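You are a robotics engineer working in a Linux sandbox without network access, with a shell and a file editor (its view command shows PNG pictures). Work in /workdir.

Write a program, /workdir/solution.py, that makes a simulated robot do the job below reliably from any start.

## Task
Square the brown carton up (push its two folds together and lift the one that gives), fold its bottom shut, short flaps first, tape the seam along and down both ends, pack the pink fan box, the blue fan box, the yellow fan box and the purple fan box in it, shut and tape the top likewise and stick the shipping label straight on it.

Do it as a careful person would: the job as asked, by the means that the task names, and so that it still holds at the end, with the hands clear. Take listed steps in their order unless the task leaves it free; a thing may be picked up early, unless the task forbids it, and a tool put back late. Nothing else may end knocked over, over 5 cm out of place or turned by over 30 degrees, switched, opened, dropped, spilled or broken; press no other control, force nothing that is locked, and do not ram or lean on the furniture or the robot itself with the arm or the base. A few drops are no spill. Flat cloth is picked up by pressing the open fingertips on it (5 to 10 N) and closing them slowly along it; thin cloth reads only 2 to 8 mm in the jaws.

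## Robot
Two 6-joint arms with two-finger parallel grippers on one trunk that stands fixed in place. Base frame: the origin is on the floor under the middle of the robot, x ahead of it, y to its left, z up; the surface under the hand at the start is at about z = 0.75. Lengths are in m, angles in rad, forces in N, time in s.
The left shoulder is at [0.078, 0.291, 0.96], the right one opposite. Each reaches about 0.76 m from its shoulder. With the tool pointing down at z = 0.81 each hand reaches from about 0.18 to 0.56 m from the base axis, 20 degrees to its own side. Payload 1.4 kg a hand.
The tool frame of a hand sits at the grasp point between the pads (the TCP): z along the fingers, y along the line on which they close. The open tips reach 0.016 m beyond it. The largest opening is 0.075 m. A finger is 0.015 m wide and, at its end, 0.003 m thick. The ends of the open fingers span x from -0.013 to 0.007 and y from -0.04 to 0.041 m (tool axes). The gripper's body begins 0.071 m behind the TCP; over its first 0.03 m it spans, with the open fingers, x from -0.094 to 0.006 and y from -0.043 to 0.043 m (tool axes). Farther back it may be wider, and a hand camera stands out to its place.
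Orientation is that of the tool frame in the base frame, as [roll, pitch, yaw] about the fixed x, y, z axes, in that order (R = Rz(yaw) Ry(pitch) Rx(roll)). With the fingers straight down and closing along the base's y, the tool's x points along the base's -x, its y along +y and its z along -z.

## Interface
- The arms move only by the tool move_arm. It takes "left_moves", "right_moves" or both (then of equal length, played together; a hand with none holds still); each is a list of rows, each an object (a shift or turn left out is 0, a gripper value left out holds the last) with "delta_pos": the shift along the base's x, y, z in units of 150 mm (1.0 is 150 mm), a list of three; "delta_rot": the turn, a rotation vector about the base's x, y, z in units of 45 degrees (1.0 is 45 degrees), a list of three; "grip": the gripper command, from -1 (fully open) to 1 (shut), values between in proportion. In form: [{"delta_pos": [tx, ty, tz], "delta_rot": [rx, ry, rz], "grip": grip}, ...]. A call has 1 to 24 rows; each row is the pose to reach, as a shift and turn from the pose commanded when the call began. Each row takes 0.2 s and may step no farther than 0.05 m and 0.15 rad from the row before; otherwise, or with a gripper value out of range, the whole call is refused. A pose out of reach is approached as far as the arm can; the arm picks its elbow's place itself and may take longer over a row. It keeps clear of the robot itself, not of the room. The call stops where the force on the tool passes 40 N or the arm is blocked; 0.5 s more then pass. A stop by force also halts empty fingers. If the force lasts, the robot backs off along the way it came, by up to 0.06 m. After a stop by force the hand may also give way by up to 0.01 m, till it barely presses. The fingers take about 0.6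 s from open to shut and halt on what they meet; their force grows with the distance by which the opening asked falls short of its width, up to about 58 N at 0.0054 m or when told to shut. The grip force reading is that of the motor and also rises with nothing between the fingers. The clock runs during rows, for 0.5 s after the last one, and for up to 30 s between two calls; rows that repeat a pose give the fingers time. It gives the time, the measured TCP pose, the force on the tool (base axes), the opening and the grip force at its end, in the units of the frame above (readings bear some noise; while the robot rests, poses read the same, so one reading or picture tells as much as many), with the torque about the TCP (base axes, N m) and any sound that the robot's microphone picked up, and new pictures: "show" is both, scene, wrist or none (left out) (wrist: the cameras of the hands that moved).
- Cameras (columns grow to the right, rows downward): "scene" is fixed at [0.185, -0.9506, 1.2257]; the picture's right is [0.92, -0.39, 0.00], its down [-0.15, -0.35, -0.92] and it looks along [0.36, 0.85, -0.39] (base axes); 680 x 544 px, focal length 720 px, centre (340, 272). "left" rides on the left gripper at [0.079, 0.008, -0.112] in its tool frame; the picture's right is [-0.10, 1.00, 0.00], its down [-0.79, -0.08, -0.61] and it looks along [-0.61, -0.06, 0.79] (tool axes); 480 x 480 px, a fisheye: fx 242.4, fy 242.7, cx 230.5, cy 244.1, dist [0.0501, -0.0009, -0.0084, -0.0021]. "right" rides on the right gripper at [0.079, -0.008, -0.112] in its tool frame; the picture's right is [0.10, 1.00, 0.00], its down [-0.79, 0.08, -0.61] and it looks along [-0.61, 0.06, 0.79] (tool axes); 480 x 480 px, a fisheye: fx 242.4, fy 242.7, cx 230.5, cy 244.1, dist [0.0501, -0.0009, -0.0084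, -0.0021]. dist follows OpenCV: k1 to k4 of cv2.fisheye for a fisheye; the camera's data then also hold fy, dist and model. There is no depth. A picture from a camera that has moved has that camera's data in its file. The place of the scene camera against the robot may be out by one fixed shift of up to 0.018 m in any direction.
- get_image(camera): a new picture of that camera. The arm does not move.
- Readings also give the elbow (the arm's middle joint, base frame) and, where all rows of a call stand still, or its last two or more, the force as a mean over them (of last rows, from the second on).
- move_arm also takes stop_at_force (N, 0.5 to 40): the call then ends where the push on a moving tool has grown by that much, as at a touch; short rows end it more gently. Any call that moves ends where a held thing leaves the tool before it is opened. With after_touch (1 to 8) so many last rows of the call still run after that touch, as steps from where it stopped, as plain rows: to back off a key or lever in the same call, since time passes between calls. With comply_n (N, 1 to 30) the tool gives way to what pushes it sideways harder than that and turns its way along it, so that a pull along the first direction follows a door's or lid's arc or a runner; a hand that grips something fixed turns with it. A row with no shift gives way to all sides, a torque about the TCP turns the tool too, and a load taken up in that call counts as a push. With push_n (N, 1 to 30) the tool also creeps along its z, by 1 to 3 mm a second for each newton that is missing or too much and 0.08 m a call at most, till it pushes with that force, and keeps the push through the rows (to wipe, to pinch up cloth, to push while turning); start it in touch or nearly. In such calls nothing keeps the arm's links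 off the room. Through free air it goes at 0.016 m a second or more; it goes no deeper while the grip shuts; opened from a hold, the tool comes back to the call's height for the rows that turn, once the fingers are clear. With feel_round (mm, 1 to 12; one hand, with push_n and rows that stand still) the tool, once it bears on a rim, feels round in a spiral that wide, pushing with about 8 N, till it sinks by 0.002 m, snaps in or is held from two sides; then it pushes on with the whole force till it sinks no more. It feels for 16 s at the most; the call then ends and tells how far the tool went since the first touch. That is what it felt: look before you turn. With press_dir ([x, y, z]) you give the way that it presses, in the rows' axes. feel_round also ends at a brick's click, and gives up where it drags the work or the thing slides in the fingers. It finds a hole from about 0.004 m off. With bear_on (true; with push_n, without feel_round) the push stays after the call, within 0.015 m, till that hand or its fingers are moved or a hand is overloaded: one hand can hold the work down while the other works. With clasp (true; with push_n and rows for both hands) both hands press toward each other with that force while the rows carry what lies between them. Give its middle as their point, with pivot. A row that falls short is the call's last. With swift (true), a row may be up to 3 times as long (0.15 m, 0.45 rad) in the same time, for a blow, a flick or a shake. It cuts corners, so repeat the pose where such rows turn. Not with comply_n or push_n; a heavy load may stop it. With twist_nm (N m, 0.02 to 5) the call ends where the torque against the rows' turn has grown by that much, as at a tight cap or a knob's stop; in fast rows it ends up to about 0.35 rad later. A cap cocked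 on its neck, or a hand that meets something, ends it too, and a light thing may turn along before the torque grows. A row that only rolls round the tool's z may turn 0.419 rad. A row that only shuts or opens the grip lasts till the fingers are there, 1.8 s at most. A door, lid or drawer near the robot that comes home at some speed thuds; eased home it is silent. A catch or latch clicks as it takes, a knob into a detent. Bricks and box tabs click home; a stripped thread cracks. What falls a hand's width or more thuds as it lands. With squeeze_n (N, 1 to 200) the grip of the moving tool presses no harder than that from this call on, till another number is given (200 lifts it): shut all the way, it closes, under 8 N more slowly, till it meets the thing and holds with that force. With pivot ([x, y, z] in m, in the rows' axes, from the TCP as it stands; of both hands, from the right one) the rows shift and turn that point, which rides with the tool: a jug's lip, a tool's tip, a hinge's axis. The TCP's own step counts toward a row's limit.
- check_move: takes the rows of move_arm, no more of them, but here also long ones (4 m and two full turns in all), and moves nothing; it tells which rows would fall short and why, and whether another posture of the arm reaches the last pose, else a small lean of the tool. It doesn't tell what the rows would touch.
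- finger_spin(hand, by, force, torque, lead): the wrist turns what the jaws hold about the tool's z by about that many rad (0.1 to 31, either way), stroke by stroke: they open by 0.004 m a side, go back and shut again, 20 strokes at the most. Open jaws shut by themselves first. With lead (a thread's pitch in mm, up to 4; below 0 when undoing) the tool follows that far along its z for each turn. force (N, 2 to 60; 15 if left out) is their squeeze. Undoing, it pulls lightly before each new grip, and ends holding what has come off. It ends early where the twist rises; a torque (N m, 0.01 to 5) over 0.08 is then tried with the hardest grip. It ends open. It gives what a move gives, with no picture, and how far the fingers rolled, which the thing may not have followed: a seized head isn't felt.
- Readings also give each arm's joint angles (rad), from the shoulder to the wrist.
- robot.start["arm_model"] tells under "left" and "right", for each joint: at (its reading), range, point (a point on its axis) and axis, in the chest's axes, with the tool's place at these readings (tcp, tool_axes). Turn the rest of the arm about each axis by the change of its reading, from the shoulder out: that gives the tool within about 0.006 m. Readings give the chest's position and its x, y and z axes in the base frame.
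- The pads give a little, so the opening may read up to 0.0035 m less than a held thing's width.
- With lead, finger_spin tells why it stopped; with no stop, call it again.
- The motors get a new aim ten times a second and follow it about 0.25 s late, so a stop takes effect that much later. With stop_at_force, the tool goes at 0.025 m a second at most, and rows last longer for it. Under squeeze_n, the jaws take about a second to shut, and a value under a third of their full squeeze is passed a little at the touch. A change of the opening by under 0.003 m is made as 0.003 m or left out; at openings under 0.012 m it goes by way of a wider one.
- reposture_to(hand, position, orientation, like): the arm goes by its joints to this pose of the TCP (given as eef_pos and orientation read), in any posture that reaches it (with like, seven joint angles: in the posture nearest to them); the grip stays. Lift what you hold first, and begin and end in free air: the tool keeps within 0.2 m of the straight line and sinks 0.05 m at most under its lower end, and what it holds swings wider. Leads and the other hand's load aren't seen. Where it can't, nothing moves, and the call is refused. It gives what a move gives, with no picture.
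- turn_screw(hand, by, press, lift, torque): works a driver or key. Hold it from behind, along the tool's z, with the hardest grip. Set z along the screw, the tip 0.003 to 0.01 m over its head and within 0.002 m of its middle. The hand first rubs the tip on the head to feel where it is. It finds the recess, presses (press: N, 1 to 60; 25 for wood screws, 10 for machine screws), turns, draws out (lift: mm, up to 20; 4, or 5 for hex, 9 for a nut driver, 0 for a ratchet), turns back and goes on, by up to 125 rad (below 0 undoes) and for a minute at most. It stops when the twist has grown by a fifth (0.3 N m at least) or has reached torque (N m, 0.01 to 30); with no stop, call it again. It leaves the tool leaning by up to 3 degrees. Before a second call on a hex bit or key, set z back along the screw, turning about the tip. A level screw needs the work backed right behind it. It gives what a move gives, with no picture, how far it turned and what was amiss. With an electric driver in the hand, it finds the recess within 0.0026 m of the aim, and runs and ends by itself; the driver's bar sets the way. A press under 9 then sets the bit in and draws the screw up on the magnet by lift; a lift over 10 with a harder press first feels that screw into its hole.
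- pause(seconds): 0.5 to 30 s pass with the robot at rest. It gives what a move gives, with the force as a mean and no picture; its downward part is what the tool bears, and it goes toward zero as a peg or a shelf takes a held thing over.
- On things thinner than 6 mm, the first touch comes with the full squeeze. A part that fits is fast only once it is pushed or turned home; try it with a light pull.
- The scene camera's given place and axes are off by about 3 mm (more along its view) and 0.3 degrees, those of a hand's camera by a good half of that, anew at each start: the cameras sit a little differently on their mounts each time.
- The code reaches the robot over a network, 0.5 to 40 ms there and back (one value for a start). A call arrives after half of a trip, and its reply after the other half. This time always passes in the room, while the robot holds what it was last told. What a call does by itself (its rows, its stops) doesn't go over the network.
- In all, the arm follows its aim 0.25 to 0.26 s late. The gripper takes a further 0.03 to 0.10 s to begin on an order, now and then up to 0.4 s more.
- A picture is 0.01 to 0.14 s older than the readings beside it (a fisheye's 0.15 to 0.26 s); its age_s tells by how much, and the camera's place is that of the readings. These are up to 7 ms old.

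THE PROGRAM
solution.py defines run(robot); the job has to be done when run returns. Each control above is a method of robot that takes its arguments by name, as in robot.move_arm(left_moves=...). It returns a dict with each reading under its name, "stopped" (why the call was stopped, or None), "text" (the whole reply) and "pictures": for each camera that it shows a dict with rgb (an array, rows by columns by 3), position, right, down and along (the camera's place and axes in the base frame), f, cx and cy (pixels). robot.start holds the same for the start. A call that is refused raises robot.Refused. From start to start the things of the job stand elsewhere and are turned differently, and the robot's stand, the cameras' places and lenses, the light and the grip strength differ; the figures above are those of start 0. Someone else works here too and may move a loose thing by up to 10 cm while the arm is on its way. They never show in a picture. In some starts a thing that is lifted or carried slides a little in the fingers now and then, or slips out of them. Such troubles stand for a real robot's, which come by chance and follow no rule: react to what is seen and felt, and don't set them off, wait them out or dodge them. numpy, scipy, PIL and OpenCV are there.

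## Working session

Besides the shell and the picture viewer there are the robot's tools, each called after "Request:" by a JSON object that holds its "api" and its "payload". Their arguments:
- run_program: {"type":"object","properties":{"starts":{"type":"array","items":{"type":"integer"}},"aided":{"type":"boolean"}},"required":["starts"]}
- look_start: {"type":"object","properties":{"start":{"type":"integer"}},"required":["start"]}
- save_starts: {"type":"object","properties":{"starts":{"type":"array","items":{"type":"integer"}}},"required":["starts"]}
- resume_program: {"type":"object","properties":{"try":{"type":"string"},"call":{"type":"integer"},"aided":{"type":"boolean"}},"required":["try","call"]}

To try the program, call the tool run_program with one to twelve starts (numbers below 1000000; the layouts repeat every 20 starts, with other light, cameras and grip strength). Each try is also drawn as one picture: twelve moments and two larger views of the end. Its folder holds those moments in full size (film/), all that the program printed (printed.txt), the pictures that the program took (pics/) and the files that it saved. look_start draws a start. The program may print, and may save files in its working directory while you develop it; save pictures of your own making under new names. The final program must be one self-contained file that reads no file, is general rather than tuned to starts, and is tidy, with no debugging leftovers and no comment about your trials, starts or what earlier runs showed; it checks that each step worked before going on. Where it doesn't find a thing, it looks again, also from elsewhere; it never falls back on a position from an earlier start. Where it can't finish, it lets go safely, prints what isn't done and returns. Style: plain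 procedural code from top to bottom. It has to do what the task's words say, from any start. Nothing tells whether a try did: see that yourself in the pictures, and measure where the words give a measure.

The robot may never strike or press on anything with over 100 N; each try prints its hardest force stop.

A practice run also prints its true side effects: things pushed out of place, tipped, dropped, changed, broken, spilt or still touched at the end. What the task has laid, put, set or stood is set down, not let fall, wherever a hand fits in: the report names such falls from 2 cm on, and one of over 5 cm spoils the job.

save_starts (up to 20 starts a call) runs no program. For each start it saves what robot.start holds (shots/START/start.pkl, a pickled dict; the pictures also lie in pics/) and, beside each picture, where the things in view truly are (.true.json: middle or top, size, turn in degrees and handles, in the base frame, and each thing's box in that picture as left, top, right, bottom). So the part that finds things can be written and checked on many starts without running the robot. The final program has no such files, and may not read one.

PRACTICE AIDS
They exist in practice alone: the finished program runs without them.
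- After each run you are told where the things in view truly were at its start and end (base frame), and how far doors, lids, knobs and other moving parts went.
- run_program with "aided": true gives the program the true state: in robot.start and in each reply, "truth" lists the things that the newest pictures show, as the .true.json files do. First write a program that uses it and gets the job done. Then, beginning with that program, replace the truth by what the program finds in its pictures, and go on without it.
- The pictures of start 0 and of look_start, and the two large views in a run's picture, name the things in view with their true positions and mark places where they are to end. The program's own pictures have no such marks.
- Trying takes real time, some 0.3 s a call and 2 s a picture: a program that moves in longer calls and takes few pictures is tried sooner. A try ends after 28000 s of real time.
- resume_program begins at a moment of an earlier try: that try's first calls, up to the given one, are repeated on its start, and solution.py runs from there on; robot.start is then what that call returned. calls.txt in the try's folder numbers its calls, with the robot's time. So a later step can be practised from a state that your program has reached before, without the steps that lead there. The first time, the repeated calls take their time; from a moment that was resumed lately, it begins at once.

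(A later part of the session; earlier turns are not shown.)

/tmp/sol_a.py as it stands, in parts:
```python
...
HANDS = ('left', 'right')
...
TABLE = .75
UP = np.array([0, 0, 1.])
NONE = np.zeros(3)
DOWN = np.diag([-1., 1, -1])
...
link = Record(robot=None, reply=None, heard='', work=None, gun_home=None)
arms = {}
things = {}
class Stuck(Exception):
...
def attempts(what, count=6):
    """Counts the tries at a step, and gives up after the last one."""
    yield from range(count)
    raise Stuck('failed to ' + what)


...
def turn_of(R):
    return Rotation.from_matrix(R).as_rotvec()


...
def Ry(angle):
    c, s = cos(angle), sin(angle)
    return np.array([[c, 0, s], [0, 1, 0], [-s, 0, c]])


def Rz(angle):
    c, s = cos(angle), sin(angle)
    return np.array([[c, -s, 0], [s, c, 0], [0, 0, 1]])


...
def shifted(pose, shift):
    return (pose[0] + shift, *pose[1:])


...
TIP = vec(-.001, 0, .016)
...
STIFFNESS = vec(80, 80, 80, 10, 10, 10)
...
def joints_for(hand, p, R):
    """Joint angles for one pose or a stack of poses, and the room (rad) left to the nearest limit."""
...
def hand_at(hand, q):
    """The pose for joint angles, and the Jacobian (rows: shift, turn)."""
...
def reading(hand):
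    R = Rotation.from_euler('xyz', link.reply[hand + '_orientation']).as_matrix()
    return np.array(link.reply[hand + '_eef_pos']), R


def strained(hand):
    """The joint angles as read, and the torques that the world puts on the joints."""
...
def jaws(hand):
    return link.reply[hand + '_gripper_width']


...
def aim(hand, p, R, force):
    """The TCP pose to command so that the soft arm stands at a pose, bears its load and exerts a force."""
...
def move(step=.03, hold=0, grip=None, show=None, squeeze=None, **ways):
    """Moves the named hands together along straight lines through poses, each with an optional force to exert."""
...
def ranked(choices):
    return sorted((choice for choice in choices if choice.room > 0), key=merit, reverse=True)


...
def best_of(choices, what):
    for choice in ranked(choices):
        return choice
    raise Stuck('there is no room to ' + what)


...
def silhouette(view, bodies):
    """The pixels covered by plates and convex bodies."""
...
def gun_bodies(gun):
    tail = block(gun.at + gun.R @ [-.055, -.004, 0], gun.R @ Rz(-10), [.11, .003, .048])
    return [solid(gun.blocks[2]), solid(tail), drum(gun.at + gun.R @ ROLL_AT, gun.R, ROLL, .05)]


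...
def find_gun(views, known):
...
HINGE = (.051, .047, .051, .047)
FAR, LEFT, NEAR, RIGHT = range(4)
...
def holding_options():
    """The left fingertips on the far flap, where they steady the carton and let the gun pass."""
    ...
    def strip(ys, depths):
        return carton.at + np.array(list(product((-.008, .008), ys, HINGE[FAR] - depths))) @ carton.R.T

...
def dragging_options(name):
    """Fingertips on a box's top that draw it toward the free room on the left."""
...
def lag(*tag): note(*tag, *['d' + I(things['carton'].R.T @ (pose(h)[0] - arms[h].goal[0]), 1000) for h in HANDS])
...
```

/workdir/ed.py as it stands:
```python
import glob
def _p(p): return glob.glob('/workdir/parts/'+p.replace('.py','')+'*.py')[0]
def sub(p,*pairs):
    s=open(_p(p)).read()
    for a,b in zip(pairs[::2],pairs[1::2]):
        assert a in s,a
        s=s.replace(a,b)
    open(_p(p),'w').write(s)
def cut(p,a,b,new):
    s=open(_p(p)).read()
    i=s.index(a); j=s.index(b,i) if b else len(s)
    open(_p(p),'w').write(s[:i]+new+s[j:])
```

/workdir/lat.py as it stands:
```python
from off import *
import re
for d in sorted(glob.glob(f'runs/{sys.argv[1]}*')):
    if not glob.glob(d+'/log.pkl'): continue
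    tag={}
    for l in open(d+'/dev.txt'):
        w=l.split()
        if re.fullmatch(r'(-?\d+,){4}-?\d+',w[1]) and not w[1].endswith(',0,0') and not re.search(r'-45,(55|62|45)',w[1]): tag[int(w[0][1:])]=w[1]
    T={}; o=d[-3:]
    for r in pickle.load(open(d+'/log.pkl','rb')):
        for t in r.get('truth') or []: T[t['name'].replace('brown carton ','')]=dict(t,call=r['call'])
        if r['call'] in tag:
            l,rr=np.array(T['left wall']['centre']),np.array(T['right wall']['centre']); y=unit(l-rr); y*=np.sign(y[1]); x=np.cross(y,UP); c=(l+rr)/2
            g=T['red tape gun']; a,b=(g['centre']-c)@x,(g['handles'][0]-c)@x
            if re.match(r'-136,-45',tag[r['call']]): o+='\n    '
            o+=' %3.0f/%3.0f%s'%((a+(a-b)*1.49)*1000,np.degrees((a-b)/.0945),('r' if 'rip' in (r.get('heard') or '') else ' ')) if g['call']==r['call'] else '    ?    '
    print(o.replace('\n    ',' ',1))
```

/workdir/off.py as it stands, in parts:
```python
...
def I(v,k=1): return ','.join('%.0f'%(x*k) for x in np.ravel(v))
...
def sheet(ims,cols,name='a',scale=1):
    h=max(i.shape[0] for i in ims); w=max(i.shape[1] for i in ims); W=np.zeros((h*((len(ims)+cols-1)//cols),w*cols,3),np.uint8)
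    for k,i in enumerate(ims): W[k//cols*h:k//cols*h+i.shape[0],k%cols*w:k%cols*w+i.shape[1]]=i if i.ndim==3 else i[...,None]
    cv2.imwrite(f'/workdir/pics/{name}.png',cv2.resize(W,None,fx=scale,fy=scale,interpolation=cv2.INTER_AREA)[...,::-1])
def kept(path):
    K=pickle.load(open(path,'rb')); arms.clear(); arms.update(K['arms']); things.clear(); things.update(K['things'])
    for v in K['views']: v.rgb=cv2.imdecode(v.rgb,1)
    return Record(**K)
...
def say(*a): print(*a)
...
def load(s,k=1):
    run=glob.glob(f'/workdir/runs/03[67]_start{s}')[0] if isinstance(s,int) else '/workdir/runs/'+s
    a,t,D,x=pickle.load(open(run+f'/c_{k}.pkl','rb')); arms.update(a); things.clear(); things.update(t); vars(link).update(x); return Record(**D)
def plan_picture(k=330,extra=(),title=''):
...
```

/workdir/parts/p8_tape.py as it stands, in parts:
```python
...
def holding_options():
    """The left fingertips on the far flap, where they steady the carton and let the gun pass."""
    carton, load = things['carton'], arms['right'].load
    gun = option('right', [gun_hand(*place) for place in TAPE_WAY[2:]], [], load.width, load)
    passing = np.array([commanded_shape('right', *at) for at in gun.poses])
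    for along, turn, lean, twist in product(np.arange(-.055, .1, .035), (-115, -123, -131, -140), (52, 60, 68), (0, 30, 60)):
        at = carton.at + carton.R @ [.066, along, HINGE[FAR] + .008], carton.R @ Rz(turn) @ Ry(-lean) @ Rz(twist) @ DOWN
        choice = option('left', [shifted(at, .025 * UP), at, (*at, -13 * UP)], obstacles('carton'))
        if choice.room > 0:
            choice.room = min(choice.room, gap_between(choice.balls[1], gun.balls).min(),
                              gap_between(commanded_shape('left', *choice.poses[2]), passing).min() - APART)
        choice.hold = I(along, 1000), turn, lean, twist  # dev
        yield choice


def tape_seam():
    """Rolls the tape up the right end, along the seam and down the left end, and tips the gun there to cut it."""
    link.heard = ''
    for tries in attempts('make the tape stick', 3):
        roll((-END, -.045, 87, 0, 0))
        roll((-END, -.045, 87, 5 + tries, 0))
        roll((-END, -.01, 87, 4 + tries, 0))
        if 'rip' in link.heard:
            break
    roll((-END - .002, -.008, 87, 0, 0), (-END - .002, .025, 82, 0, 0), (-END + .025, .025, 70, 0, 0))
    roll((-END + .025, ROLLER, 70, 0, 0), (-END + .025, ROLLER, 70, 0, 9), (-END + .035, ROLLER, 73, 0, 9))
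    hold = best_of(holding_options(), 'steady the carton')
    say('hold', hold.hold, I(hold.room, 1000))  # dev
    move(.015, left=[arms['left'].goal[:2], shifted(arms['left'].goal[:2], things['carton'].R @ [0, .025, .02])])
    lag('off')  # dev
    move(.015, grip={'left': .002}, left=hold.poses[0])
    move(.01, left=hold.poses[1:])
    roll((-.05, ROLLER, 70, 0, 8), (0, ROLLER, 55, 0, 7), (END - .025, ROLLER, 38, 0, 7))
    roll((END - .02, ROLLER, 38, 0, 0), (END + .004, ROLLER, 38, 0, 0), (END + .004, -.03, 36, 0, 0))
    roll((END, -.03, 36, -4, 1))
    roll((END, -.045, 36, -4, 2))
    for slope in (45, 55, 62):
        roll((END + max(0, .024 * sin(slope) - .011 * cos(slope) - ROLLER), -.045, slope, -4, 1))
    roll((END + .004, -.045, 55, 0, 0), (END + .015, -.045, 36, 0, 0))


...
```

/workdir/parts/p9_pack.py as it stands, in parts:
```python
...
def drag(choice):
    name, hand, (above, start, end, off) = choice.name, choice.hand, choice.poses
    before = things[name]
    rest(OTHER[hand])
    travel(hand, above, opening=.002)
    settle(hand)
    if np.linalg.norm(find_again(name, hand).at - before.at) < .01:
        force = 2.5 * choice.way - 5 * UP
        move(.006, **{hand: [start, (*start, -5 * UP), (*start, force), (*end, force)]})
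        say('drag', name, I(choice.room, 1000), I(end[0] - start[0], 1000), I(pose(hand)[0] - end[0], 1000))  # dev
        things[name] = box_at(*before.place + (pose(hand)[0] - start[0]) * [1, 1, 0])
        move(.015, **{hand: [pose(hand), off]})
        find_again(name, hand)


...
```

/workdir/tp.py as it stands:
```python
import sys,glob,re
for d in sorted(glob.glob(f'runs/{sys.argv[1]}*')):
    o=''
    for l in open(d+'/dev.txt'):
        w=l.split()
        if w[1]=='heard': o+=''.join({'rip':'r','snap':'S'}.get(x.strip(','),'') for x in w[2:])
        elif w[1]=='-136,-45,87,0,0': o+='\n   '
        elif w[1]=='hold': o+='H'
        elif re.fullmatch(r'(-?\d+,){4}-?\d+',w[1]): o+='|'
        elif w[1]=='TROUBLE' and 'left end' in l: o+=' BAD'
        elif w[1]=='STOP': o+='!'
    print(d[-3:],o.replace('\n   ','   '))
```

```bash
cd /workdir; grep -h "^#[0-9]* \(tape\|lean\|TROUB\|STOP\|hold\|== 0\|== 12\)" runs/068_*/dev.txt | cut -d' ' -f2- | cut -c1-40 | tr '\n' ';' | sed 's/== 0 survey t=0;/\n\n/g; s/lean/\n lean/g'; echo; python3 tp.py 068; python3 lat.py 068
```

```text
 lean 14 14,-1,1 0.98 h-2,-1,4;hold ('50', -123, 68, 30) 31;tape seam 97;tape left 62;tape left 75;tape right 12;tape right 100;== 12 seal t=1204;
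 lean 14 13,-3,1 0.98 h-3,-1,6;hold ('-55', -123, 68, 30) 33;STOP stopped in row 17 (left hand): the ;tape seam 100;tape left 0;tape left 0;tape left 0;TROUBLE failed to tape the left end of t;
 lean 14 14,-1,1 0.99 h-0,-3,5;hold ('-20', -123, 68, 30) 35;STOP stopped in row 16 (left hand): the ;tape seam 100;tape left 0;tape left 0;tape left 0;TROUBLE failed to tape the left end of t;
 lean 14 14,-1,1 0.99 h-2,-2,5;hold ('-20', -123, 68, 30) 31;STOP stopped in row 17 (left hand): the ;tape seam 100;tape left 0;tape left 0;tape left 0;TROUBLE failed to tape the left end of t;


 lean 14 14,-2,-1 0.98 h-2,-5,10;hold ('-55', -123, 60, 30) 31;STOP stopped in row 16 (left hand): the ;tape seam 100;tape left 0;tape left 0;tape left 0;TROUBLE failed to tape the left end of t;
 lean 14 14,-1,-1 0.98 h-3,-4,10;hold ('-20', -131, 68, 30) 35;tape seam 100;tape left 100;tape right 6;tape right 100;== 12 seal t=1404;
 lean 14 14,-1,-0 0.99 h-2,-3,11;hold ('-20', -131, 68, 30) 32;tape seam 100;tape left 100;tape right 100;


 lean 14 14,-3,1 0.99 h-4,-9,13;hold ('-20', -131, 68, 30) 34;tape seam 100;tape left 100;tape right 6;tape right 100;== 12 seal t=1235;
 lean 14 14,-4,1 0.99 h-5,-10,12;hold ('15', -131, 60, 60) 30;tape seam 100;tape left 100;tape right 100;


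 lean 14 16,1,1 0.99 h-1,0,-5;hold ('15', -131, 68, 30) 30;tape seam 100;tape left 100;tape right 6;tape right 100;STOP stopped in row 6 (right hand): the ;STOP stopped in row 6 (left hand): the h;STOP stopped in row 6 (left hand): the h;== 12 seal t=1290;
 lean 14 14,-1,1 0.99 h-3,2,-3;hold ('-55', -123, 68, 30) 33;tape seam 100;tape left 100;tape right 100;


 lean 14 12,-2,0 0.98 h-4,-5,-3;hold ('-20', -123, 68, 30) 32;tape seam 100;tape left 100;tape right 100;STOP stopped in row 24 (left hand): the ;STOP stopped in row 24 (left hand): the ;== 12 seal t=1198;
 lean 14 12,-4,1 0.98 h-6,-5,-4;hold ('-55', -115, 68, 30) 32;STOP stopped in row 18 (left hand): the ;tape seam 100;tape left 0;tape left 0;tape left 0;TROUBLE failed to tape the left end of t;
 lean 14 13,-2,0 0.99 h-3,-5,-4;hold ('-55', -123, 68, 30) 33;STOP stopped in row 18 (left hand): the ;tape seam 100;tape left 0;tape left 0;tape left 0;TROUBLE failed to tape the left end of t;
 lean 14 13,-3,1 0.99 h-4,-5,-4;hold ('-20', -123, 60, 30) 30;STOP stopped in row 15 (left hand): the ;tape seam 100;tape left 0;tape left 0;tape left 0;TROUBLE failed to tape the left end of t;

STOP stopped in row 8 (right hand): the ;TROUBLE there is no room to move the gun;TROUBLE there is no room to move the gun;TROUBLE there is no room to move the gun;


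 lean 14 12,-0,1 0.98 h-1,-1,0;hold ('-20', -123, 68, 30) 34;STOP stopped in row 15 (left hand): the ;tape seam 100;tape left 0;tape left 0;tape left 0;TROUBLE failed to tape the left end of t;
 lean 14 12,1,1 0.98 h0,-2,-0;hold ('-20', -123, 60, 30) 31;tape seam 100;tape left 100;tape right 0;tape right 100;== 12 seal t=1464;
 lean 14 12,0,1 0.98 h-0,-0,-1;hold ('-20', -123, 52, 30) 30;tape seam 100;tape left 100;tape right 100;


 lean 20 20,-0,1 0.99 h-1,-0,-1;hold ('-20', -123, 68, 30) 31;tape seam 100;tape left 100;tape right 6;tape right 100;== 12 seal t=1254;
 lean 20 18,-0,1 0.99 h-2,0,-0;hold ('-55', -115, 60, 30) 32;STOP stopped in row 17 (left hand): the ;tape seam 100;tape left 100;tape right 100;
127    r|r||r|Hrrrrr||Sr||r|S|||   r|r||r|H!rrrrrrrr|||||S||| BAD   r|r||r|H!rrrrrrr|||||S||| BAD   r|r||r|H!rrrrrr|||||S||| BAD
128    r|r||r|H!rrrrrrr||||||||S BAD   r|r||r|Hrrrrrr||r|||S|||   r|r||r|Hrrrrrr||r|||S|||
130    r|r||r|Hrrrrrr||r|||S|||   r|r||rr|Hrrrrr||r|||S|||
133    r|r||r|Hrrrrrr||r||r|S|||!!!   r|r||r|Hrrrrrr||r||r|S|||
134    r|r||r|Hrrrrrr||r|||S|||!!   r|r||r|H!rrrrrr|||||S||| BAD   r|r||r|H!rrrrrr|||||S||| BAD   r|r||r|H!rrrrrr|||||S||| BAD
136 !
137    r|r||r|H!rrrrrr||||||||S BAD   r|r||r|Hrrrrrr||r||r|S|||   r|r||r|Hrrrrrr||r||r|S|||
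139    r|r||r|Hrrrrrr||r||r|S|||   r|r||r|H!rrrrrr||r|||S|||
127    2/  0r  -2/ -1r   5/  1r   1/ -0r   7/  1r   5/  1 
      -1/ -0r   1/  0r  -7/ -1r  -5/ -1r -11/ -2   -8/ -2 
       4/  1r   3/  1r  -3/ -1r  -5/ -0r  -9/ -1   -8/ -1 
       2/  1r   1/  0r  -6/ -2r  -1/ -0r  -9/ -2   -9/ -2 
128    4/ -0r   2/ -1r  -1/ -2r  -2/ -1r  -9/ -5  -10/ -6 
       5/  0r  -0/ -1r  -2/ -2r  -0/ -2r  -0/ -1r  -2/ -2 
       1/ -0r   2/ -0r  -2/ -1r  -3/ -1r  -1/ -1r  -1/ -1 
130    2/  0r   1/ -0r   1/ -0r  -5/ -1r  -1/ -0r  -3/ -0 
       2/  0r  -1/ -0r  -9/ -2r  -5/ -2r  -3/ -1r  -4/ -1 
133    1/  0r  -0/ -0r  -4/ -1r   3/ -1r   5/ -0r   4/ -1 
      -1/  0r  -2/ -0r  -6/ -1r  -5/ -2r  -2/ -1r  -1/ -1 
134    1/  0r  -0/ -0r  -5/ -1r  -1/ -0r  -4/ -0r  -7/ -1 
      -0/  0r  -4/ -1r  -8/ -2r  -6/ -1r -11/ -3  -13/ -3 
      -3/ -0r   1/  1r  -5/ -1r  -4/ -1r  -8/ -2  -11/ -3 
       2/  0r   1/ -0r  -4/ -1r  -5/ -1r  -7/ -2  -10/ -2 
136
137    0/  0r  -4/ -1r  -3/ -1r  -2/ -1r -10/ -5   -9/ -6 
      -0/  1r  -4/  0r  -3/  0r  -4/ -1r  -2/ -1r  -2/ -1 
       3/  1r  -0/ -0r  -4/ -1r  -2/ -1r  -0/ -1r  -1/ -1 
139    2/  1r  -0/  1r  -1/  1r  -0/  1r   2/  1r   2/  1 
      -2/  1r  -2/  1r  -7/ -1r  -6/ -1r  -9/ -1r  -9/ -1 
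```

```bash
cd /workdir; grep -h STOP runs/068_*/dev.txt | cut -c1-130; grep -B3 -A6 "STOP" runs/068_start127/dev.txt | head -24 | cut -c1-170; cat > e1.py <<'E'
from off import *
L=pickle.load(open('runs/068_start127/log.pkl','rb'))
i=[k for k,r in enumerate(L) if r.get('stopped')][0]
for r in L[i-1:i+3]: print(r['call'],r['t'],I(r['left_eef_pos'],1000),I(r['left_force']),I(r['left_joint angles'],100))
print(L[i]['text'][:900])
E
python3 e1.py; head -c 600 runs/068_start127/calls.txt
```

```text
#669 STOP stopped in row 17 (left hand): the arm was blocked (hand on something outside); the commanded pose is now the measured o
#777 STOP stopped in row 16 (left hand): the arm was blocked (hand on something outside); the commanded pose is now the measured o
#906 STOP stopped in row 17 (left hand): the arm was blocked (hand on something outside); the commanded pose is now the measured o
#225 STOP stopped in row 16 (left hand): the arm was blocked (hand on something outside); the commanded pose is now the measured o
#444 STOP stopped in row 6 (right hand): the held thing left the tool; the commanded pose is now the measured one
#490 STOP stopped in row 6 (left hand): the held thing left the tool; the commanded pose is now the measured one
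#505 STOP stopped in row 6 (left hand): the held thing left the tool; the commanded pose is now the measured one
#439 STOP stopped in row 24 (left hand): the arm was blocked (hand on something outside); the commanded pose is now the measured o
#450 STOP stopped in row 24 (left hand): the arm was blocked (hand on something outside); the commanded pose is now the measured o
#655 STOP stopped in row 18 (left hand): the arm was blocked (hand on something outside); the commanded pose is now the measured o
#767 STOP stopped in row 18 (left hand): the arm was blocked (hand on something outside); the commanded pose is now the measured o
#912 STOP stopped in row 15 (left hand): the arm was blocked (hand on something outside); the commanded pose is now the measured o
#208 STOP stopped in row 8 (right hand): the held thing left the tool; the commanded pose is now the measured one
#226 STOP stopped in row 15 (left hand): the arm was blocked (hand on something outside); the commanded pose is now the measured o
#673 STOP stopped in row 17 (left hand): the arm was blocked (hand on something outside); the commanded pose is now the measured o
#666 -102,12,73,0,9 h-3,-2,5 d12,1,3 d-1,3,-6 C 402,-166,802 y-140/0 up0 old bb90 bt90 fb90 ft90 lb90 lt90 lw88 rb90 rt91 F 1,2,16 -2,-0,3
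#666 hold ('-55', -123, 68, 30) 33
#667 off d5,-4,-3 d-2,1,-5 C 402,-166,802 y-140/0 up0 old bb90 bt90 fb90 ft90 lb90 lt90 lw88 rb90 rt91 F 1,-1,0 0,-0,4
#669 STOP stopped in row 17 (left hand): the arm was blocked (hand on something outside); the commanded pose is now the measured one
#669 heard rip, rip
#671 heard rip, rip, rip
#672 heard rip, rip, rip
#672 112,12,38,0,7 h-4,-2,5 d0,0,-1 d-2,-5,-5 C 402,-166,802 y-140/0 up0 old bb90 bt90 fb90 ft90 lb90 lt90 lw88 rb90 rt91 F -0,-1,-0 -1,-1,2
#673 140,-30,36,0,0 h-5,-2,5 d-0,1,-1 d1,-0,1 C 402,-166,802 y-140/0 up0 old bb90 bt90 fb90 ft90 lb90 lt90 lw88 rb90 rt91 F -1,-1,0 0,-0,-3
#674 136,-30,36,-4,1 h-5,-3,5 d-0,1,-1 d-3,-9,-7 C 406,-170,802 y-140/0 up0 old bb90 bt90 fb90 ft90 lb90 lt90 lw88 rb90 rt91 F -0,-0,-1 -1,1,-3
--
#774 -102,12,73,0,9 h-1,-5,4 d5,-1,5 d-1,-2,-3 C 412,-176,802 y-141/0 up0  bb90 bt90 fb90 ft90 lb90 lt90 lw88 rb90 rt91 F -0,1,17 -0,-0,3
#774 hold ('-20', -123, 68, 30) 35
#775 off d5,-1,-4 d-0,-2,-3 C 412,-176,802 y-141/0 up0  bb90 bt90 fb90 ft90 lb90 lt90 lw88 rb90 rt91 F 2,-2,-1 -0,-0,4
#777 STOP stopped in row 16 (left hand): the arm was blocked (hand on something outside); the commanded pose is now the measured one
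#779 heard rip, rip, rip, rip
#780 heard rip, rip, rip
#780 112,12,38,0,7 h-3,-2,6 d0,0,-1 d-2,-5,-4 C 412,-176,802 y-141/0 up0  bb90 bt90 fb90 ft90 lb90 lt90 lw88 rb90 rt91 F 0,0,-1 0,-1,2
#781 140,-30,36,0,0 h-3,-2,6 d-0,0,-1 d1,-1,1 C 412,-176,802 y-141/0 up0  bb90 bt90 fb90 ft90 lb90 lt90 lw88 rb90 rt91 F 0,1,0 1,0,-3
#782 136,-30,36,-4,1 h-3,-1,5 d-0,0,-1 d-3,-8,-6 C 420,-186,802 y-141/0 up0  bb90 bt90 fb90 ft90 lb90 lt90 lw88 rb90 rt91 F -1,-1,1 -2,2,-6
#783 136,-45,36,-4,2 h-3,-3,6 d-0,0,-1 d-3,-8,-7 C 420,-186,802 y-141/0 up0  bb90 bt90 fb90 ft90 lb90 lt90 lw88 rb90 rt91 F 1,0,0 -1,2,-3
--
#903 -102,12,73,0,9 h-1,-4,4 d5,1,5 d-1,0,-3 C 421,-188,802 y-141/0 up0  bb90 bt90 fb90 ft90 lb90 lt90 lw88 rb90 rt90 F -0,1,17 0,0,4
#903 hold ('-20', -123, 68, 30) 31
668 1263.0 492,-146,892 -3,2,0 61,95,0,119,-1,80,15
669 1267.5 492,-151,872 -0,-1,-1 61,100,0,121,-10,78,17
670 1269.0 492,-149,869 1,1,0 61,100,0,121,-8,79,17
671 1274.4 492,-149,869 -1,-0,-0 61,100,0,121,-8,79,17
t: 1267.5
left_eef_pos: [0.4925, -0.1508, 0.8719]
left_orientation: [-2.195, 0.906, 2.724]
left_force: [-0.4, -1.2, -0.9]
left_moment: [-0.08, 0.02, -0.04]
left_gripper_width: 0.0032
left_gripper_force: 0.0
left_joint angles: [0.607, 1.002, 0.0, 1.208, -0.101, 0.784, 0.168]
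left_elbow: [0.259, 0.1618, 1.1019]
right_eef_pos: [0.4571, -0.2228, 1.0506]
right_orientation: [-2.243, 1.155, -1.59]
right_force: [0.1, 0.3, -0.3]
right_moment: [0.06, 0.01, 0.01]
right_gripper_width: 0.0218
right_gripper_force: 51.8
right_joint angles: [0.01, -0.269, 0.0, 2.318, -0.175, 0.993, -0.503]
right_elbow: [0.01, -0.301, 1.2149]
left joints allow a turn about the tool's z of: [2.269, -1.92]
chest position: [0.0, 0.0, 0.9601]
chest axes: [[1.0, 0.0, 0.0], [0.0, 1.0, 0.0], [0.0, 0.0, 1.0]]
heard: rip, rip
stops so far: 1
stopped in row 17 (left hand): the arm was blocked (hand on something outside); the comma
1 3.0 s move_arm
2 5.5 s move_arm
3 8.7 s move_arm
4 9.4 s move_arm
5 11.2 s move_arm
6 11.9 s move_arm
7 17.3 s move_arm
8 18.0 s move_arm
9 23.9 s move_arm
10 27.2 s move_arm
11 27.9 s move_arm
12 33.3 s move_arm
13 35.2 s move_arm
14 36.0 s move_arm
15 38.7 s move_arm
16 39.4 s move_arm
17 44.8 s move_arm
18 46.0 s move_arm
19 46.8 s move_arm
20 49.9 s move_arm
21 50.6 s move_arm
22 56.2 s move_arm
23 59.0 s move_arm
24 59.7 s move_arm
25 64.3 s move_arm
26 67.3 s move_arm
27 68.1 s move_arm
28 73.5 s move_arm
29 74.2 s move_arm
30 76.2 s move_arm
31 77.0 s move_arm
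32 79.1 s move_arm
33 79
```

```bash
cd /workdir; cat > e1.py <<'E'
from off import *
import re
for d in sorted(glob.glob('runs/068*'))+sorted(glob.glob('runs/066*')):
    if not glob.glob(d+'/log.pkl'): continue
    L={r['call']:r for r in pickle.load(open(d+'/log.pkl','rb'))}
    for l in open(d+'/dev.txt'):
        if ' hold (' in l:
            c=int(l.split()[0][1:])+3; link.reply=r=L[c]
            q,t=strained('left')
            print(d[5:8],d[-3:],l.split('hold')[1].strip()[:22].ljust(22),'dt %.1f'%(r['t']-L[c-1]['t']),I(t/STIFFNESS,100),'F',I(r['left_force']),(r['stopped'] or '')[8:18], I(np.array(r['left_eef_pos'])-L[c-1]['left_eef_pos'],1000))
E
python3 e1.py; grep -B4 -A3 "#439 STOP" runs/068_start134/dev.txt | cut -c1-150
```

```text
068 127 ('50', -123, 68, 30) 3 dt 3.2 0,-9,-6,-17,-13,-3 F -0,1,15  -1,1,-30
068 127 ('-55', -123, 68, 30)  dt 4.5 -0,0,0,0,-0,-0 F -0,-1,-1 in row 17  1,-5,-21
068 127 ('-20', -123, 68, 30)  dt 4.3 0,0,0,0,-0,-0 F -0,0,-1 in row 16  1,-5,-20
068 127 ('-20', -123, 68, 30)  dt 4.4 0,0,0,0,0,0 F 1,0,-1 in row 17  0,-4,-22
068 128 ('-55', -123, 60, 30)  dt 4.3 0,-0,-0,-0,0,0 F 1,0,1 in row 16  2,-4,-19
068 128 ('-20', -131, 68, 30)  dt 3.3 -0,-10,-6,-13,-15,-4 F -1,1,15  1,1,-29
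068 128 ('-20', -131, 68, 30)  dt 3.7 -1,-10,-6,-14,-16,-4 F -1,-1,14  2,1,-29
068 130 ('-20', -131, 68, 30)  dt 3.4 -0,-10,-5,-11,-16,-3 F -3,2,14  1,-0,-28
068 130 ('15', -131, 60, 60) 3 dt 3.2 1,-9,-5,-11,-15,-4 F 1,1,14  0,1,-28
068 133 ('15', -131, 68, 30) 3 dt 3.1 1,-9,-6,-15,-12,-3 F 0,1,14  -0,-1,-31
068 133 ('-55', -123, 68, 30)  dt 3.9 0,-9,-6,-18,-6,-2 F 0,0,12  -0,1,-32
068 134 ('-20', -123, 68, 30)  dt 3.6 -0,-9,-6,-17,-10,-3 F -1,0,13  -1,1,-29
068 134 ('-55', -115, 68, 30)  dt 4.6 -0,0,0,0,0,0 F 0,-0,-1 in row 18  4,-5,-16
068 134 ('-55', -123, 68, 30)  dt 4.6 0,0,0,-0,0,0 F 1,-0,-1 in row 18  2,-3,-17
068 134 ('-20', -123, 60, 30)  dt 4.0 -0,0,0,-0,-0,-0 F -0,-1,-1 in row 15  4,-6,-18
068 137 ('-20', -123, 68, 30)  dt 4.1 -0,0,0,0,-0,0 F -0,-1,-1 in row 15  1,-3,-16
068 137 ('-20', -123, 60, 30)  dt 3.6 0,-10,-7,-17,-11,-3 F -0,0,15  -0,1,-30
068 137 ('-20', -123, 52, 30)  dt 3.5 -1,-9,-5,-12,-11,-3 F -1,0,13  0,2,-33
068 139 ('-20', -123, 68, 30)  dt 3.5 1,-9,-6,-16,-9,-2 F 0,1,13  -2,2,-33
068 139 ('-55', -115, 60, 30)  dt 4.5 0,0,0,-0,0,0 F 0,0,-0 in row 17  1,-4,-23
066 102 ('85', -123, 60, 30) 3 dt 3.1 1,-7,-6,-14,-12,-2 F 1,-0,13  -2,1,-31
066 102 ('85', -123, 52, 30) 3 dt 3.0 -0,-7,-5,-10,-12,-3 F -0,-0,13  0,3,-31
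066 105 ('-20', -131, 68, 60)  dt 3.3 0,-10,-6,-15,-13,-6 F 1,-1,14  1,-0,-29
066 105 ('-20', -131, 60, 30)  dt 3.5 1,-10,-7,-19,-11,-2 F 2,-1,14  -2,0,-31
066 105 ('-20', -131, 60, 30)  dt 3.7 -1,-10,-5,-10,-16,-4 F -3,1,14  1,1,-30
066 107 ('-20', -123, 68, 30)  dt 4.1 -0,-0,-0,-0,-0,0 F 0,-0,0 in row 15  -1,-4,-20
066 107 ('-20', -123, 68, 30)  dt 4.1 0,0,-0,-0,0,0 F 1,0,-0 in row 15  -0,-4,-19
066 107 ('-20', -123, 68, 30)  dt 3.5 1,-11,-7,-17,-12,-3 F -1,2,16  2,-2,-25
066 107 ('50', -123, 60, 30) 3 dt 3.3 -0,-9,-5,-13,-13,-3 F -1,0,14  -0,2,-29
066 108 ('-20', -123, 68, 30)  dt 4.1 -0,0,0,0,0,0 F 0,-0,-1 in row 15  1,-4,-16
066 108 ('-55', -123, 68, 30)  dt 4.3 -0,-0,-0,0,-0,-0 F -0,0,0 in row 16  -1,-4,-22
066 108 ('-20', -131, 68, 30)  dt 3.4 -0,-10,-6,-13,-15,-3 F -1,1,14  1,-0,-31
066 113 ('50', -123, 68, 60) 3 dt 3.2 0,-8,-6,-15,-11,-5 F 1,-0,13  0,1,-32
066 114 ('50', -123, 68, 60) 3 dt 3.1 -0,-8,-5,-11,-15,-5 F -2,1,13  -0,1,-31
066 114 ('-20', -131, 68, 60)  dt 3.3 0,-9,-6,-13,-14,-5 F 0,0,14  0,-1,-32
066 115 ('85', -123, 60, 60) 3 dt 2.9 -0,-8,-6,-13,-15,-5 F -0,0,14  -1,1,-34
066 115 ('-20', -131, 68, 30)  dt 3.6 0,-9,-6,-16,-11,-3 F -0,0,13  -1,0,-30
066 115 ('-20', -131, 68, 30)  dt 3.7 0,-10,-7,-21,-8,-2 F 2,-2,13  -2,-1,-30
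066 115 ('-20', -131, 68, 30)  dt 3.6 -0,-10,-7,-19,-11,-3 F 0,-1,14  -1,0,-31
066 116 ('85', -115, 68, 60) 2 dt 3.0 -0,-7,-6,-15,-12,-6 F -0,-1,14  -0,1,-33
066 117 ('15', -123, 68, 30) 3 dt 3.3 -0,-9,-6,-18,-12,-3 F -0,-0,14  2,-0,-26
066 117 ('-20', -115, 68, 30)  dt 4.6 0,-0,-0,-0,0,0 F 1,-1,0 in row 18  3,-5,-17
066 117 ('-20', -123, 60, 30)  dt 4.4 0,-0,-0,-0,0,0 F 1,1,0 in row 16  2,-8,-18
066 117 ('-20', -115, 68, 30)  dt 4.6 -0,0,0,0,-0,0 F -1,0,0 in row 18  -0,-3,-18
066 119 ('50', -140, 60, 60) 3 dt 3.0 0,-8,-5,-4,-17,-5 F 1,-0,13  1,1,-28
066 119 ('-20', -131, 68, 30)  dt 3.3 -1,-10,-7,-16,-14,-3 F -0,-1,15  1,0,-29
#417 pick blue -0,-1,-0 -0,-1,-0 22
#429 in d5,-3,2 d-1,4,5 C 422,-156,802 y-138/0 up0  bb90 fb90 ft-54 lb90 lw88 rb96 F 0,0,-0 0,0,1
#432 again blue 1 0.57 -4,12,-1
#438 again yellow 1 0.87 0,-2,179
#439 STOP stopped in row 24 (left hand): the arm was blocked (hand on something outside); the commanded pose is now the measured one
#440 drag yellow 14 -75,27,0 71,-26,7
#442 again yellow 1 0.72 -6,3,1
#449 again yellow 1 0.51 0,-6,182
```

```bash
cd /workdir; cat > e1.py <<'E'
from off import *
import re
O=[]
for d in sorted(glob.glob('runs/068*')):
    L={r['call']:r for r in pickle.load(open(d+'/log.pkl','rb'))}
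    for l in open(d+'/dev.txt'):
        if ' hold (' in l:
            c=int(l.split()[0][1:])+3; link.reply=r=L[c]
            K=kept([p for p in sorted(glob.glob(d+'/k*inhand.pkl')) if int(p[-15:-11])<c][-1]); carton=things['carton']
            along,turn,lean,twist=eval(l[l.index('('):l.index(')')+1]); along=int(along)/1000
            at = carton.at + carton.R @ [.066, along, HINGE[FAR] + .008], carton.R @ Rz(turn) @ Ry(-lean) @ Rz(twist) @ DOWN
            p,R=aim('left',*at,-13*UP); p0,R0=aim('left',*at,NONE)
            qc=joints_for('left',p+R@TIP,R)[0]; q0=joints_for('left',p0+R0@TIP,R0)[0]; q=strained('left')[0]
            pm,Rm=reading('left')
            rows=[]; import off
            off.send=lambda g,*a,**k:rows.append(len(g['left']))
            arms['left'].goal=(*shifted(at,.025*UP),NONE); arms['left'].sent=aim('left',*arms['left'].goal)
            move(.01,left=[at,(*at,-13*UP)])
            O.append((np.linalg.norm(p-p0),d[-3:],rows,(r['stopped'] or '')[8:18].ljust(10),'cmd',I(p-p0,1000),I(np.linalg.norm(turn_of(R@R0.T)),100),I(qc-q0,100),' meas',I(np.linalg.norm(p-pm),1000),I(np.linalg.norm(turn_of(R@Rm.T)),100),I(qc-q,100)))
for o in sorted(O): print('%.3f'%o[0],*o[1:])
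E
python3 e1.py
```

```text
0.095 130 [13]            cmd -23,37,-84 28 0,9,5,12,16,5  meas 93 26 0,9,6,10,14,5
0.096 127 [13]            cmd -27,32,-86 32 0,9,6,18,12,3  meas 94 30 0,9,6,15,10,3
0.097 133 [13]            cmd -18,29,-91 31 0,9,6,15,14,3  meas 92 29 0,8,6,14,12,3
0.104 139 [15]            cmd -28,34,-94 33 0,9,6,18,10,3  meas 99 30 0,9,7,15,8,2
0.105 128 [14]            cmd -24,32,-97 33 0,10,6,17,13,3  meas 95 28 -0,9,7,12,9,1
0.105 134 [15]            cmd -30,33,-95 33 0,9,6,18,9,3  meas 104 31 0,9,6,17,8,3
0.107 137 [15] in row 15  cmd -27,34,-98 33 0,9,6,18,10,3  meas 117 37 -0,9,6,22,12,4
0.107 130 [14]            cmd -25,35,-99 33 0,10,6,17,12,3  meas 105 31 0,9,7,15,11,3
0.108 134 [18] in row 18  cmd -37,36,-95 31 0,8,5,18,6,2  meas 112 38 0,9,-1,30,9,4
0.109 128 [15]            cmd -31,37,-97 33 0,10,6,16,13,3  meas 105 30 -0,11,4,16,12,4
0.110 127 [16] in row 16  cmd -35,38,-97 33 0,9,6,18,9,3  meas 110 32 0,9,7,17,9,3
0.111 137 [15]            cmd -36,48,-93 33 -0,10,6,16,11,3  meas 98 28 -0,8,8,12,7,3
0.112 139 [17] in row 17  cmd -39,44,-95 32 -0,9,6,18,7,2  meas 117 34 0,8,7,19,8,3
0.112 137 [15]            cmd -29,40,-100 35 -0,10,6,18,11,3  meas 98 28 0,8,8,13,8,3
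0.112 133 [17]            cmd -31,36,-101 32 -0,9,6,18,7,3  meas 106 29 -0,8,6,16,7,2
0.112 128 [16] in row 16  cmd -31,39,-101 34 -0,10,6,19,10,3  meas 119 38 0,10,5,22,12,4
0.113 127 [17] in row 17  cmd -34,38,-101 33 -0,9,6,18,9,3  meas 113 33 0,9,7,18,9,3
0.113 127 [17] in row 17  cmd -35,38,-101 33 0,9,6,18,9,3  meas 120 35 -0,10,6,20,10,3
0.116 134 [15] in row 15  cmd -41,47,-98 34 0,10,6,18,12,3  meas 125 38 0,10,6,21,13,4
0.117 134 [18] in row 18  cmd -36,38,-105 33 0,9,6,18,8,3  meas 118 32 0,9,8,17,9,3
```

```bash
cd /workdir; cat > e1.py <<'E'
from off import *
import off
d='runs/068_start134'
L={r['call']:r for r in pickle.load(open(d+'/log.pkl','rb'))}
for c in (438,449):
    K=kept(d+'/k%04d_yellow.pkl'%c); link.reply=L[c]
    ch=ranked(dragging_options('yellow'))[0]; above,start,end,_=ch.poses
    force = 2.5 * ch.way - 5 * UP
    rows=[]; off.send=lambda g,*a,**k:rows.extend(g['left'])
    move(.006, left=[start, (*start, -5 * UP), (*start, force), (*end, force)])
    link.reply=L[c+1]; pm,Rm=reading('left'); q=strained('left')[0]; print(len(rows),I(arms['left'].goal[0]-above[0],1000),I(q,100))
    for n in (4,10,15,20,23):
        p,R=aim('left',*rows[n]); print(n,I(rows[n][0]-start[0],1000),I(rows[n][2],10),I(p-pm,1000),I(joints_for('left',p+R@TIP,R)[0]-q,100))
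E
python3 e1.py; grep -h "STOP.*blocked" runs/06[0-7]*/dev.txt | cut -d' ' -f6 | sort -n | uniq -c | tr '\n' ';'
```

```text
36 0,0,0 -25,121,88,37,-4,-178
4 0,0,5 0,0,0 1,-1,-8 -0,10,-20,17,1,0
10 0,0,0 0,0,-23 -12,4,-37 -0,12,-19,20,2,1
15 0,0,0 0,0,-45 -26,10,-59 -0,14,-17,24,3,1
20 0,0,0 -24,9,-50 -45,14,-76 -0,15,-16,30,3,3
23 -15,5,0 -24,9,-50 -61,20,-75 0,4,6,19,2,3
35 0,0,0 -41,112,108,23,5,178
4 0,0,5 0,0,0 10,3,-2 1,12,-30,27,0,-1
10 0,0,0 0,0,-23 -3,7,-31 1,15,-28,29,-1,-1
15 0,0,0 0,0,-45 -18,11,-53 1,17,-27,33,-2,-2
20 0,0,0 -25,-2,-50 -37,8,-69 -0,18,-26,39,-4,-3
23 -17,-2,0 -25,-2,-50 -54,8,-67 -2,9,-8,30,-3,-4
      2 1;      2 2;      4 3;      1 6;      3 15;      2 16;      2 18;      1 21;      3 24;
```

```bash
cd /workdir; cat > e1.py <<'E'
from off import *
from collections import defaultdict
S=defaultdict(list)
for d in sorted(glob.glob('runs/068*'))+sorted(glob.glob('runs/066*')):
    if not glob.glob(d+'/log.pkl'): continue
    M=defaultdict(lambda:(0,0))
    for r in pickle.load(open(d+'/log.pkl','rb')):
        if 'left_force' not in r: continue
        link.reply=r
        for h in HANDS:
            q,t=strained(h); p,R,_=hand_at(h,q-t/STIFFNESS); k=r['step']+h+('' if r['step']!='seal' else str(jaws(h)>.01))
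            M[k]=np.maximum(M[k],(np.linalg.norm(p-R@TIP-reading(h)[0]),abs(t/STIFFNESS).max()))
    for k in M: S[k].append(M[k])
for k,v in S.items():
    v=np.array(v)
    if v[:,0].max()>.05: print(k,I(np.sort(v[:,0])[::-1][:12],1000),'|',I(np.sort(v[:,1])[::-1][:8],100))
E
python3 e1.py; grep "STOP.*blocked" runs/06[0-7]*/dev.txt | grep -v "row 1[5-8]" | cut -c1-70
```

```text
square_upleft 132,101,80,73,70,66,63,62,61,61,59,59 | 34,24,20,19,18,17,16,16
square_upright 127,114,88,65,62,60,59,58,57,57,55,54 | 33,31,23,18,18,17,17,16
ready_tableright 55,52,45,45,43,39,37,34,31,30,27,27 | 12,12,11,10,10,10,9,9
stand_upleft 64,48,47,45,45,44,43,41,39,38,35,34 | 14,12,12,12,11,11,10,10
short_bottomleft 80,77,73,67,65,62,60,57,56,56,51,51 | 24,23,21,20,20,19,18,18
fold_long_flapsleft 128,126,124,123,122,121,121,120,119,118,116,115 | 23,23,22,22,22,22,22,21
sealleftTrue 132,127,126,126,125,122,120,120,120,119,118,118 | 26,24,24,23,23,22,22,22
sealrightTrue 83,80,64,64,62,60,58,58,56,55,54,54 | 18,18,16,15,15,14,14,14
sealleftFalse 144,142,129,128,127,126,122,118,117,116,115,113 | 23,23,21,21,20,20,20,20
flipleft 67,64,58,58,57,55,55,54,54,50,48,48 | 16,14,14,13,13,13,13,13
splay_near_flapleft 81,79,78,72,71,70,70,68,67,67,67,66 | 16,15,15,15,15,15,14,14
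splay_near_flapright 59,58,57,54,53,53,53,51,51,50,50,49 | 21,20,19,19,19,18,17,17
pack_boxesleft 100,98,95,88,83,80,79,70,48,40,38,37 | 20,19,18,17,16,16,15,15
pack_boxesright 83,65,62,54,53,41,41,40,39,39,37,36 | 16,16,14,14,14,14,13,13
shut_topleft 136,131,131,126,124,122,119,118,117,116,116,116 | 28,26,25,25,25,23,23,21
shut_topright 61,60,56,56,53,51,51,50,50,49,48,47 | 24,23,22,19,19,19,18,18
put_gun_backright 63,59,45,43,29,29,24 | 14,14,14,10,9,6,4
runs/060_start5/dev.txt:#436 STOP stopped in row 21 (left hand): the a
runs/060_start8/dev.txt:#188 STOP stopped in row 6 (left hand): the ar
runs/065_start31/dev.txt:#216 STOP stopped in row 24 (right hand): the
runs/066_start107/dev.txt:#963 STOP stopped in row 1 (left hand): the 
runs/066_start108/dev.txt:#842 STOP stopped in row 2 (left hand): the 
runs/066_start113/dev.txt:#590 STOP stopped in row 3 (left hand): the 
runs/066_start113/dev.txt:#641 STOP stopped in row 3 (left hand): the 
runs/066_start113/dev.txt:#692 STOP stopped in row 2 (left hand): the 
runs/066_start114/dev.txt:#573 STOP stopped in row 24 (left hand): the
runs/066_start114/dev.txt:#583 STOP stopped in row 24 (left hand): the
runs/066_start114/dev.txt:#775 STOP stopped in row 3 (left hand): the 
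runs/066_start114/dev.txt:#822 STOP stopped in row 1 (left hand): the 
runs/066_start114/dev.txt:#870 STOP stopped in row 3 (left hand): the 
```

```bash
cd /workdir; cat > e1.py <<'E'
from ed import *
sub('p8_tape',"""    hold = best_of(holding_options(), 'steady the carton')
    say('hold', hold.hold, I(hold.room, 1000))  # dev
    move(.015, left=[arms['left'].goal[:2], shifted(arms['left'].goal[:2], things['carton'].R @ [0, .025, .02])])
    lag('off')  # dev
    move(.015, grip={'left': .002}, left=hold.poses[0])
    move(.01, left=hold.poses[1:])
""","    steady_carton()\n",
"def tape_seam():",'''def steady_carton():
    """The left hand leaves the seam to the gun and presses on the far flap."""
    hold = best_of(holding_options(), 'steady the carton')
    say('hold', hold.hold, I(hold.room, 1000))  # dev
    move(.015, left=[arms['left'].goal[:2], shifted(arms['left'].goal[:2], things['carton'].R @ [0, .025, .02])])
    lag('off')  # dev
    move(.015, grip={'left': .002}, left=hold.poses[0])
    for tries in attempts('steady the carton', 3):
        if all(move(.01, left=(*hold.poses[1], -force * UP)) for force in (0, 6, 12 - 1.5 * tries)):
            return


def tape_seam():''',"(*at, -13 * UP)]","(*at, -12 * UP)]")
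sub('p9_pack',"""        move(.006, **{hand: [start, (*start, -5 * UP), (*start, force), (*end, force)]})
""","""        for goal in (start, (*start, -5 * UP), (*start, force), (*end, force)):
            move(.006, **{hand: goal})
""")
E
python3 e1.py; grep -A12 "== 7" runs/068_start136/dev.txt | cut -c1-120;  rm -f pics/a.png; cat > v.py <<'E'
from off import *
ims=[]
for p in sorted(glob.glob('runs/068_start136/k*_gun.pkl'))[-1:]:
    K=kept(p); things['gun']=g=find_gun(K.views,[things['gun'].place])[0]; print(g.place)
    for v in K.views:
        im=v.rgb.copy(); cs=cv2.findContours(silhouette(v,gun_bodies(g)),cv2.RETR_LIST,1)[0]; cv2.drawContours(im,cs,-1,(0,255,0),1); ims.append(im)
    L=pickle.load(open(p.rsplit('/',1)[0]+'/log.pkl','rb')); last=None
    for r in L:
        if K.call-9<r['call']:
            t=[(t['centre'],t['handles'],t.get('tilt'),t['yaw']) for t in r.get('truth') or [] if t['name']=='red tape gun']
            if t and t!=last or r['call']<=K.call-3: print(r['call'],r['t'],I(r['right_eef_pos'],1000),r.get('heard'),t); last=t
    ims.append(plan_picture(k=400))
sheet(ims,3,scale=.8)
E
python3 v.py | cut -c1-170
```

```text
#190 == 7 seal t=376
#198 seen 364,-160,887 y32 s88 90,90,90,90 0.98 C 373,-162,886 y32/0 up180  bb90 fb90 lb92 lw88 rb100 F 1,-0,16 -1,0,0
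#202 again gun 1 0.89 2,-2,1
#205 pick gun -0,-0,-1 -1,-1,0 0
#208 STOP stopped in row 8 (right hand): the held thing left the tool; the commanded pose is now the measured one
#212 again gun 1 0.74 -15,-83,13
#214 again gun 2 0.65 -16,-84,13
#214 TROUBLE there is no room to move the gun seal:1841 take_gun:1741 ready_gun:1720 parking_spot:1707
#230 seen 426,-65,887 y6 s88 97,90,42,90 0.96 C 436,-66,886 y5/0 up180  bb47 fb53 lb90 lw89 rb100 F 0,0,-1 -1,-1,-0
#230 turn 33.0 (0, 0)
#230 clasp 27 ((150, 15, 0), '0,0,0') ((60, -55, -90), '0,0,0') 0.075
#236 [1] 0.5 -3 -3,-1,-3 -3,2,-2 C 436,-66,886 y5/0 up180  bb47 fb53 lb90 lw89 rb100 F -1,1,0 0,-0,1
#237 [1] 7.0 -6 -2,-2,-2 -3,3,-1 C 436,-65,886 y5/0 up180  bb47 fb53 lb90 lw91 rb100 F 0,5,-1 1,-6,-0
[ 0.32  -0.663 42.976]
206 404.5 242,-576,773 None [([0.296, -0.554, 0.779], [[0.201, -0.561, 0.779]], 0, -6.0)]
207 406.3 243,-575,842 None [([0.296, -0.552, 0.846], [[0.201, -0.56, 0.846]], 0, -5.0)]
208 408.9 330,-587,940 None [([0.383, -0.589, 0.779], [[0.321, -0.661, 0.779]], 0, 38.0)]
209 410.5 330,-587,941 None [([0.383, -0.589, 0.779], [[0.321, -0.661, 0.779]], 0, 38.0)]
210 415.0 330,-587,941 None [([0.383, -0.589, 0.779], [[0.321, -0.661, 0.779]], 0, 38.0)]
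211 415.8 330,-587,940 None [([0.383, -0.589, 0.779], [[0.321, -0.661, 0.779]], 0, 38.0)]
```

View /workdir/pics/a.png

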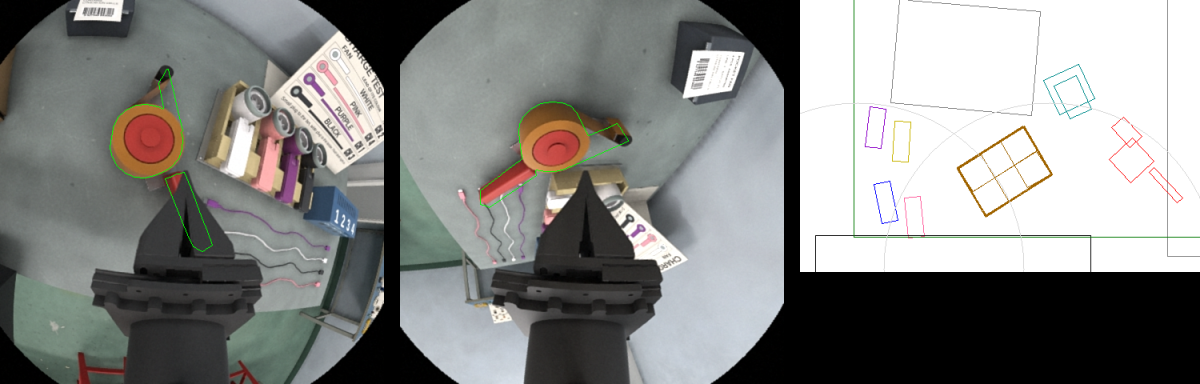

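```bash
cd /workdir; cat > e1.py <<'E'
from off import *
for d in sorted(glob.glob('runs/068*'))[1:6:2]:
    D=load(d[5:]); t=things['table']; print(d,'near %.3f left %.3f'%(t.near,t.left))
    for n,x in D.T.items():
        if x['centre'][1]<-.6 and 'gun' not in n: print('   ',n,I(np.array(x['centre'])-[t.near,t.left,TABLE],1000),I(x.get('size',[0]),1000),x.get('yaw'),end=';')
    print()
E
python3 e1.py
```

```text
runs/068_start128 near 0.250 left 0.365Traceback (most recent call last):
  File "/workdir/e1.py", line 5, in <module>
    if x['centre'][1]<-.6 and 'gun' not in n: print('   ',n,I(np.array(x['centre'])-[t.near,t.left,TABLE],1000),I(x.get('size',[0]),1000),x.get('yaw'),end=';')
       ~^^^^^^^^^^
KeyError: 'centre'
```

```bash
cd /workdir; sed -i "s/if x\['centre'\]\[1\]<-.6/if 'centre' in x and x['centre'][1]<-.6/; s/\[1:6:2\]/[1:5:3]/" e1.py; python3 e1.py
```

```text
runs/068_start128 near 0.250 left 0.365
    small pink plug 75,-1029,4 12,8,30 0.0;    small black plug 119,-1029,4 12,8,30 0.0;    small white plug 163,-1029,4 12,8,30 0.0;    small purple plug 207,-1029,4 12,8,30 0.0;    white test fan 348,-1025,54 176,62,68 -180.0;    pink test fan 348,-1101,54 176,62,68 -180.0;    purple test fan 348,-1177,54 176,62,68 -180.0;    black test fan 348,-1253,54 176,62,68 -180.0;
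runs/068_start134 near 0.290 left 0.355
    small pink plug 85,-1019,4 12,8,30 0.0;    small black plug 129,-1019,4 12,8,30 0.0;    small white plug 173,-1019,4 12,8,30 0.0;    small purple plug 217,-1019,4 12,8,30 0.0;    white test fan 358,-1015,54 176,62,68 -180.0;    pink test fan 358,-1091,54 176,62,68 -180.0;    purple test fan 358,-1167,54 176,62,68 -180.0;    black test fan 358,-1243,54 176,62,68 -180.0;
```

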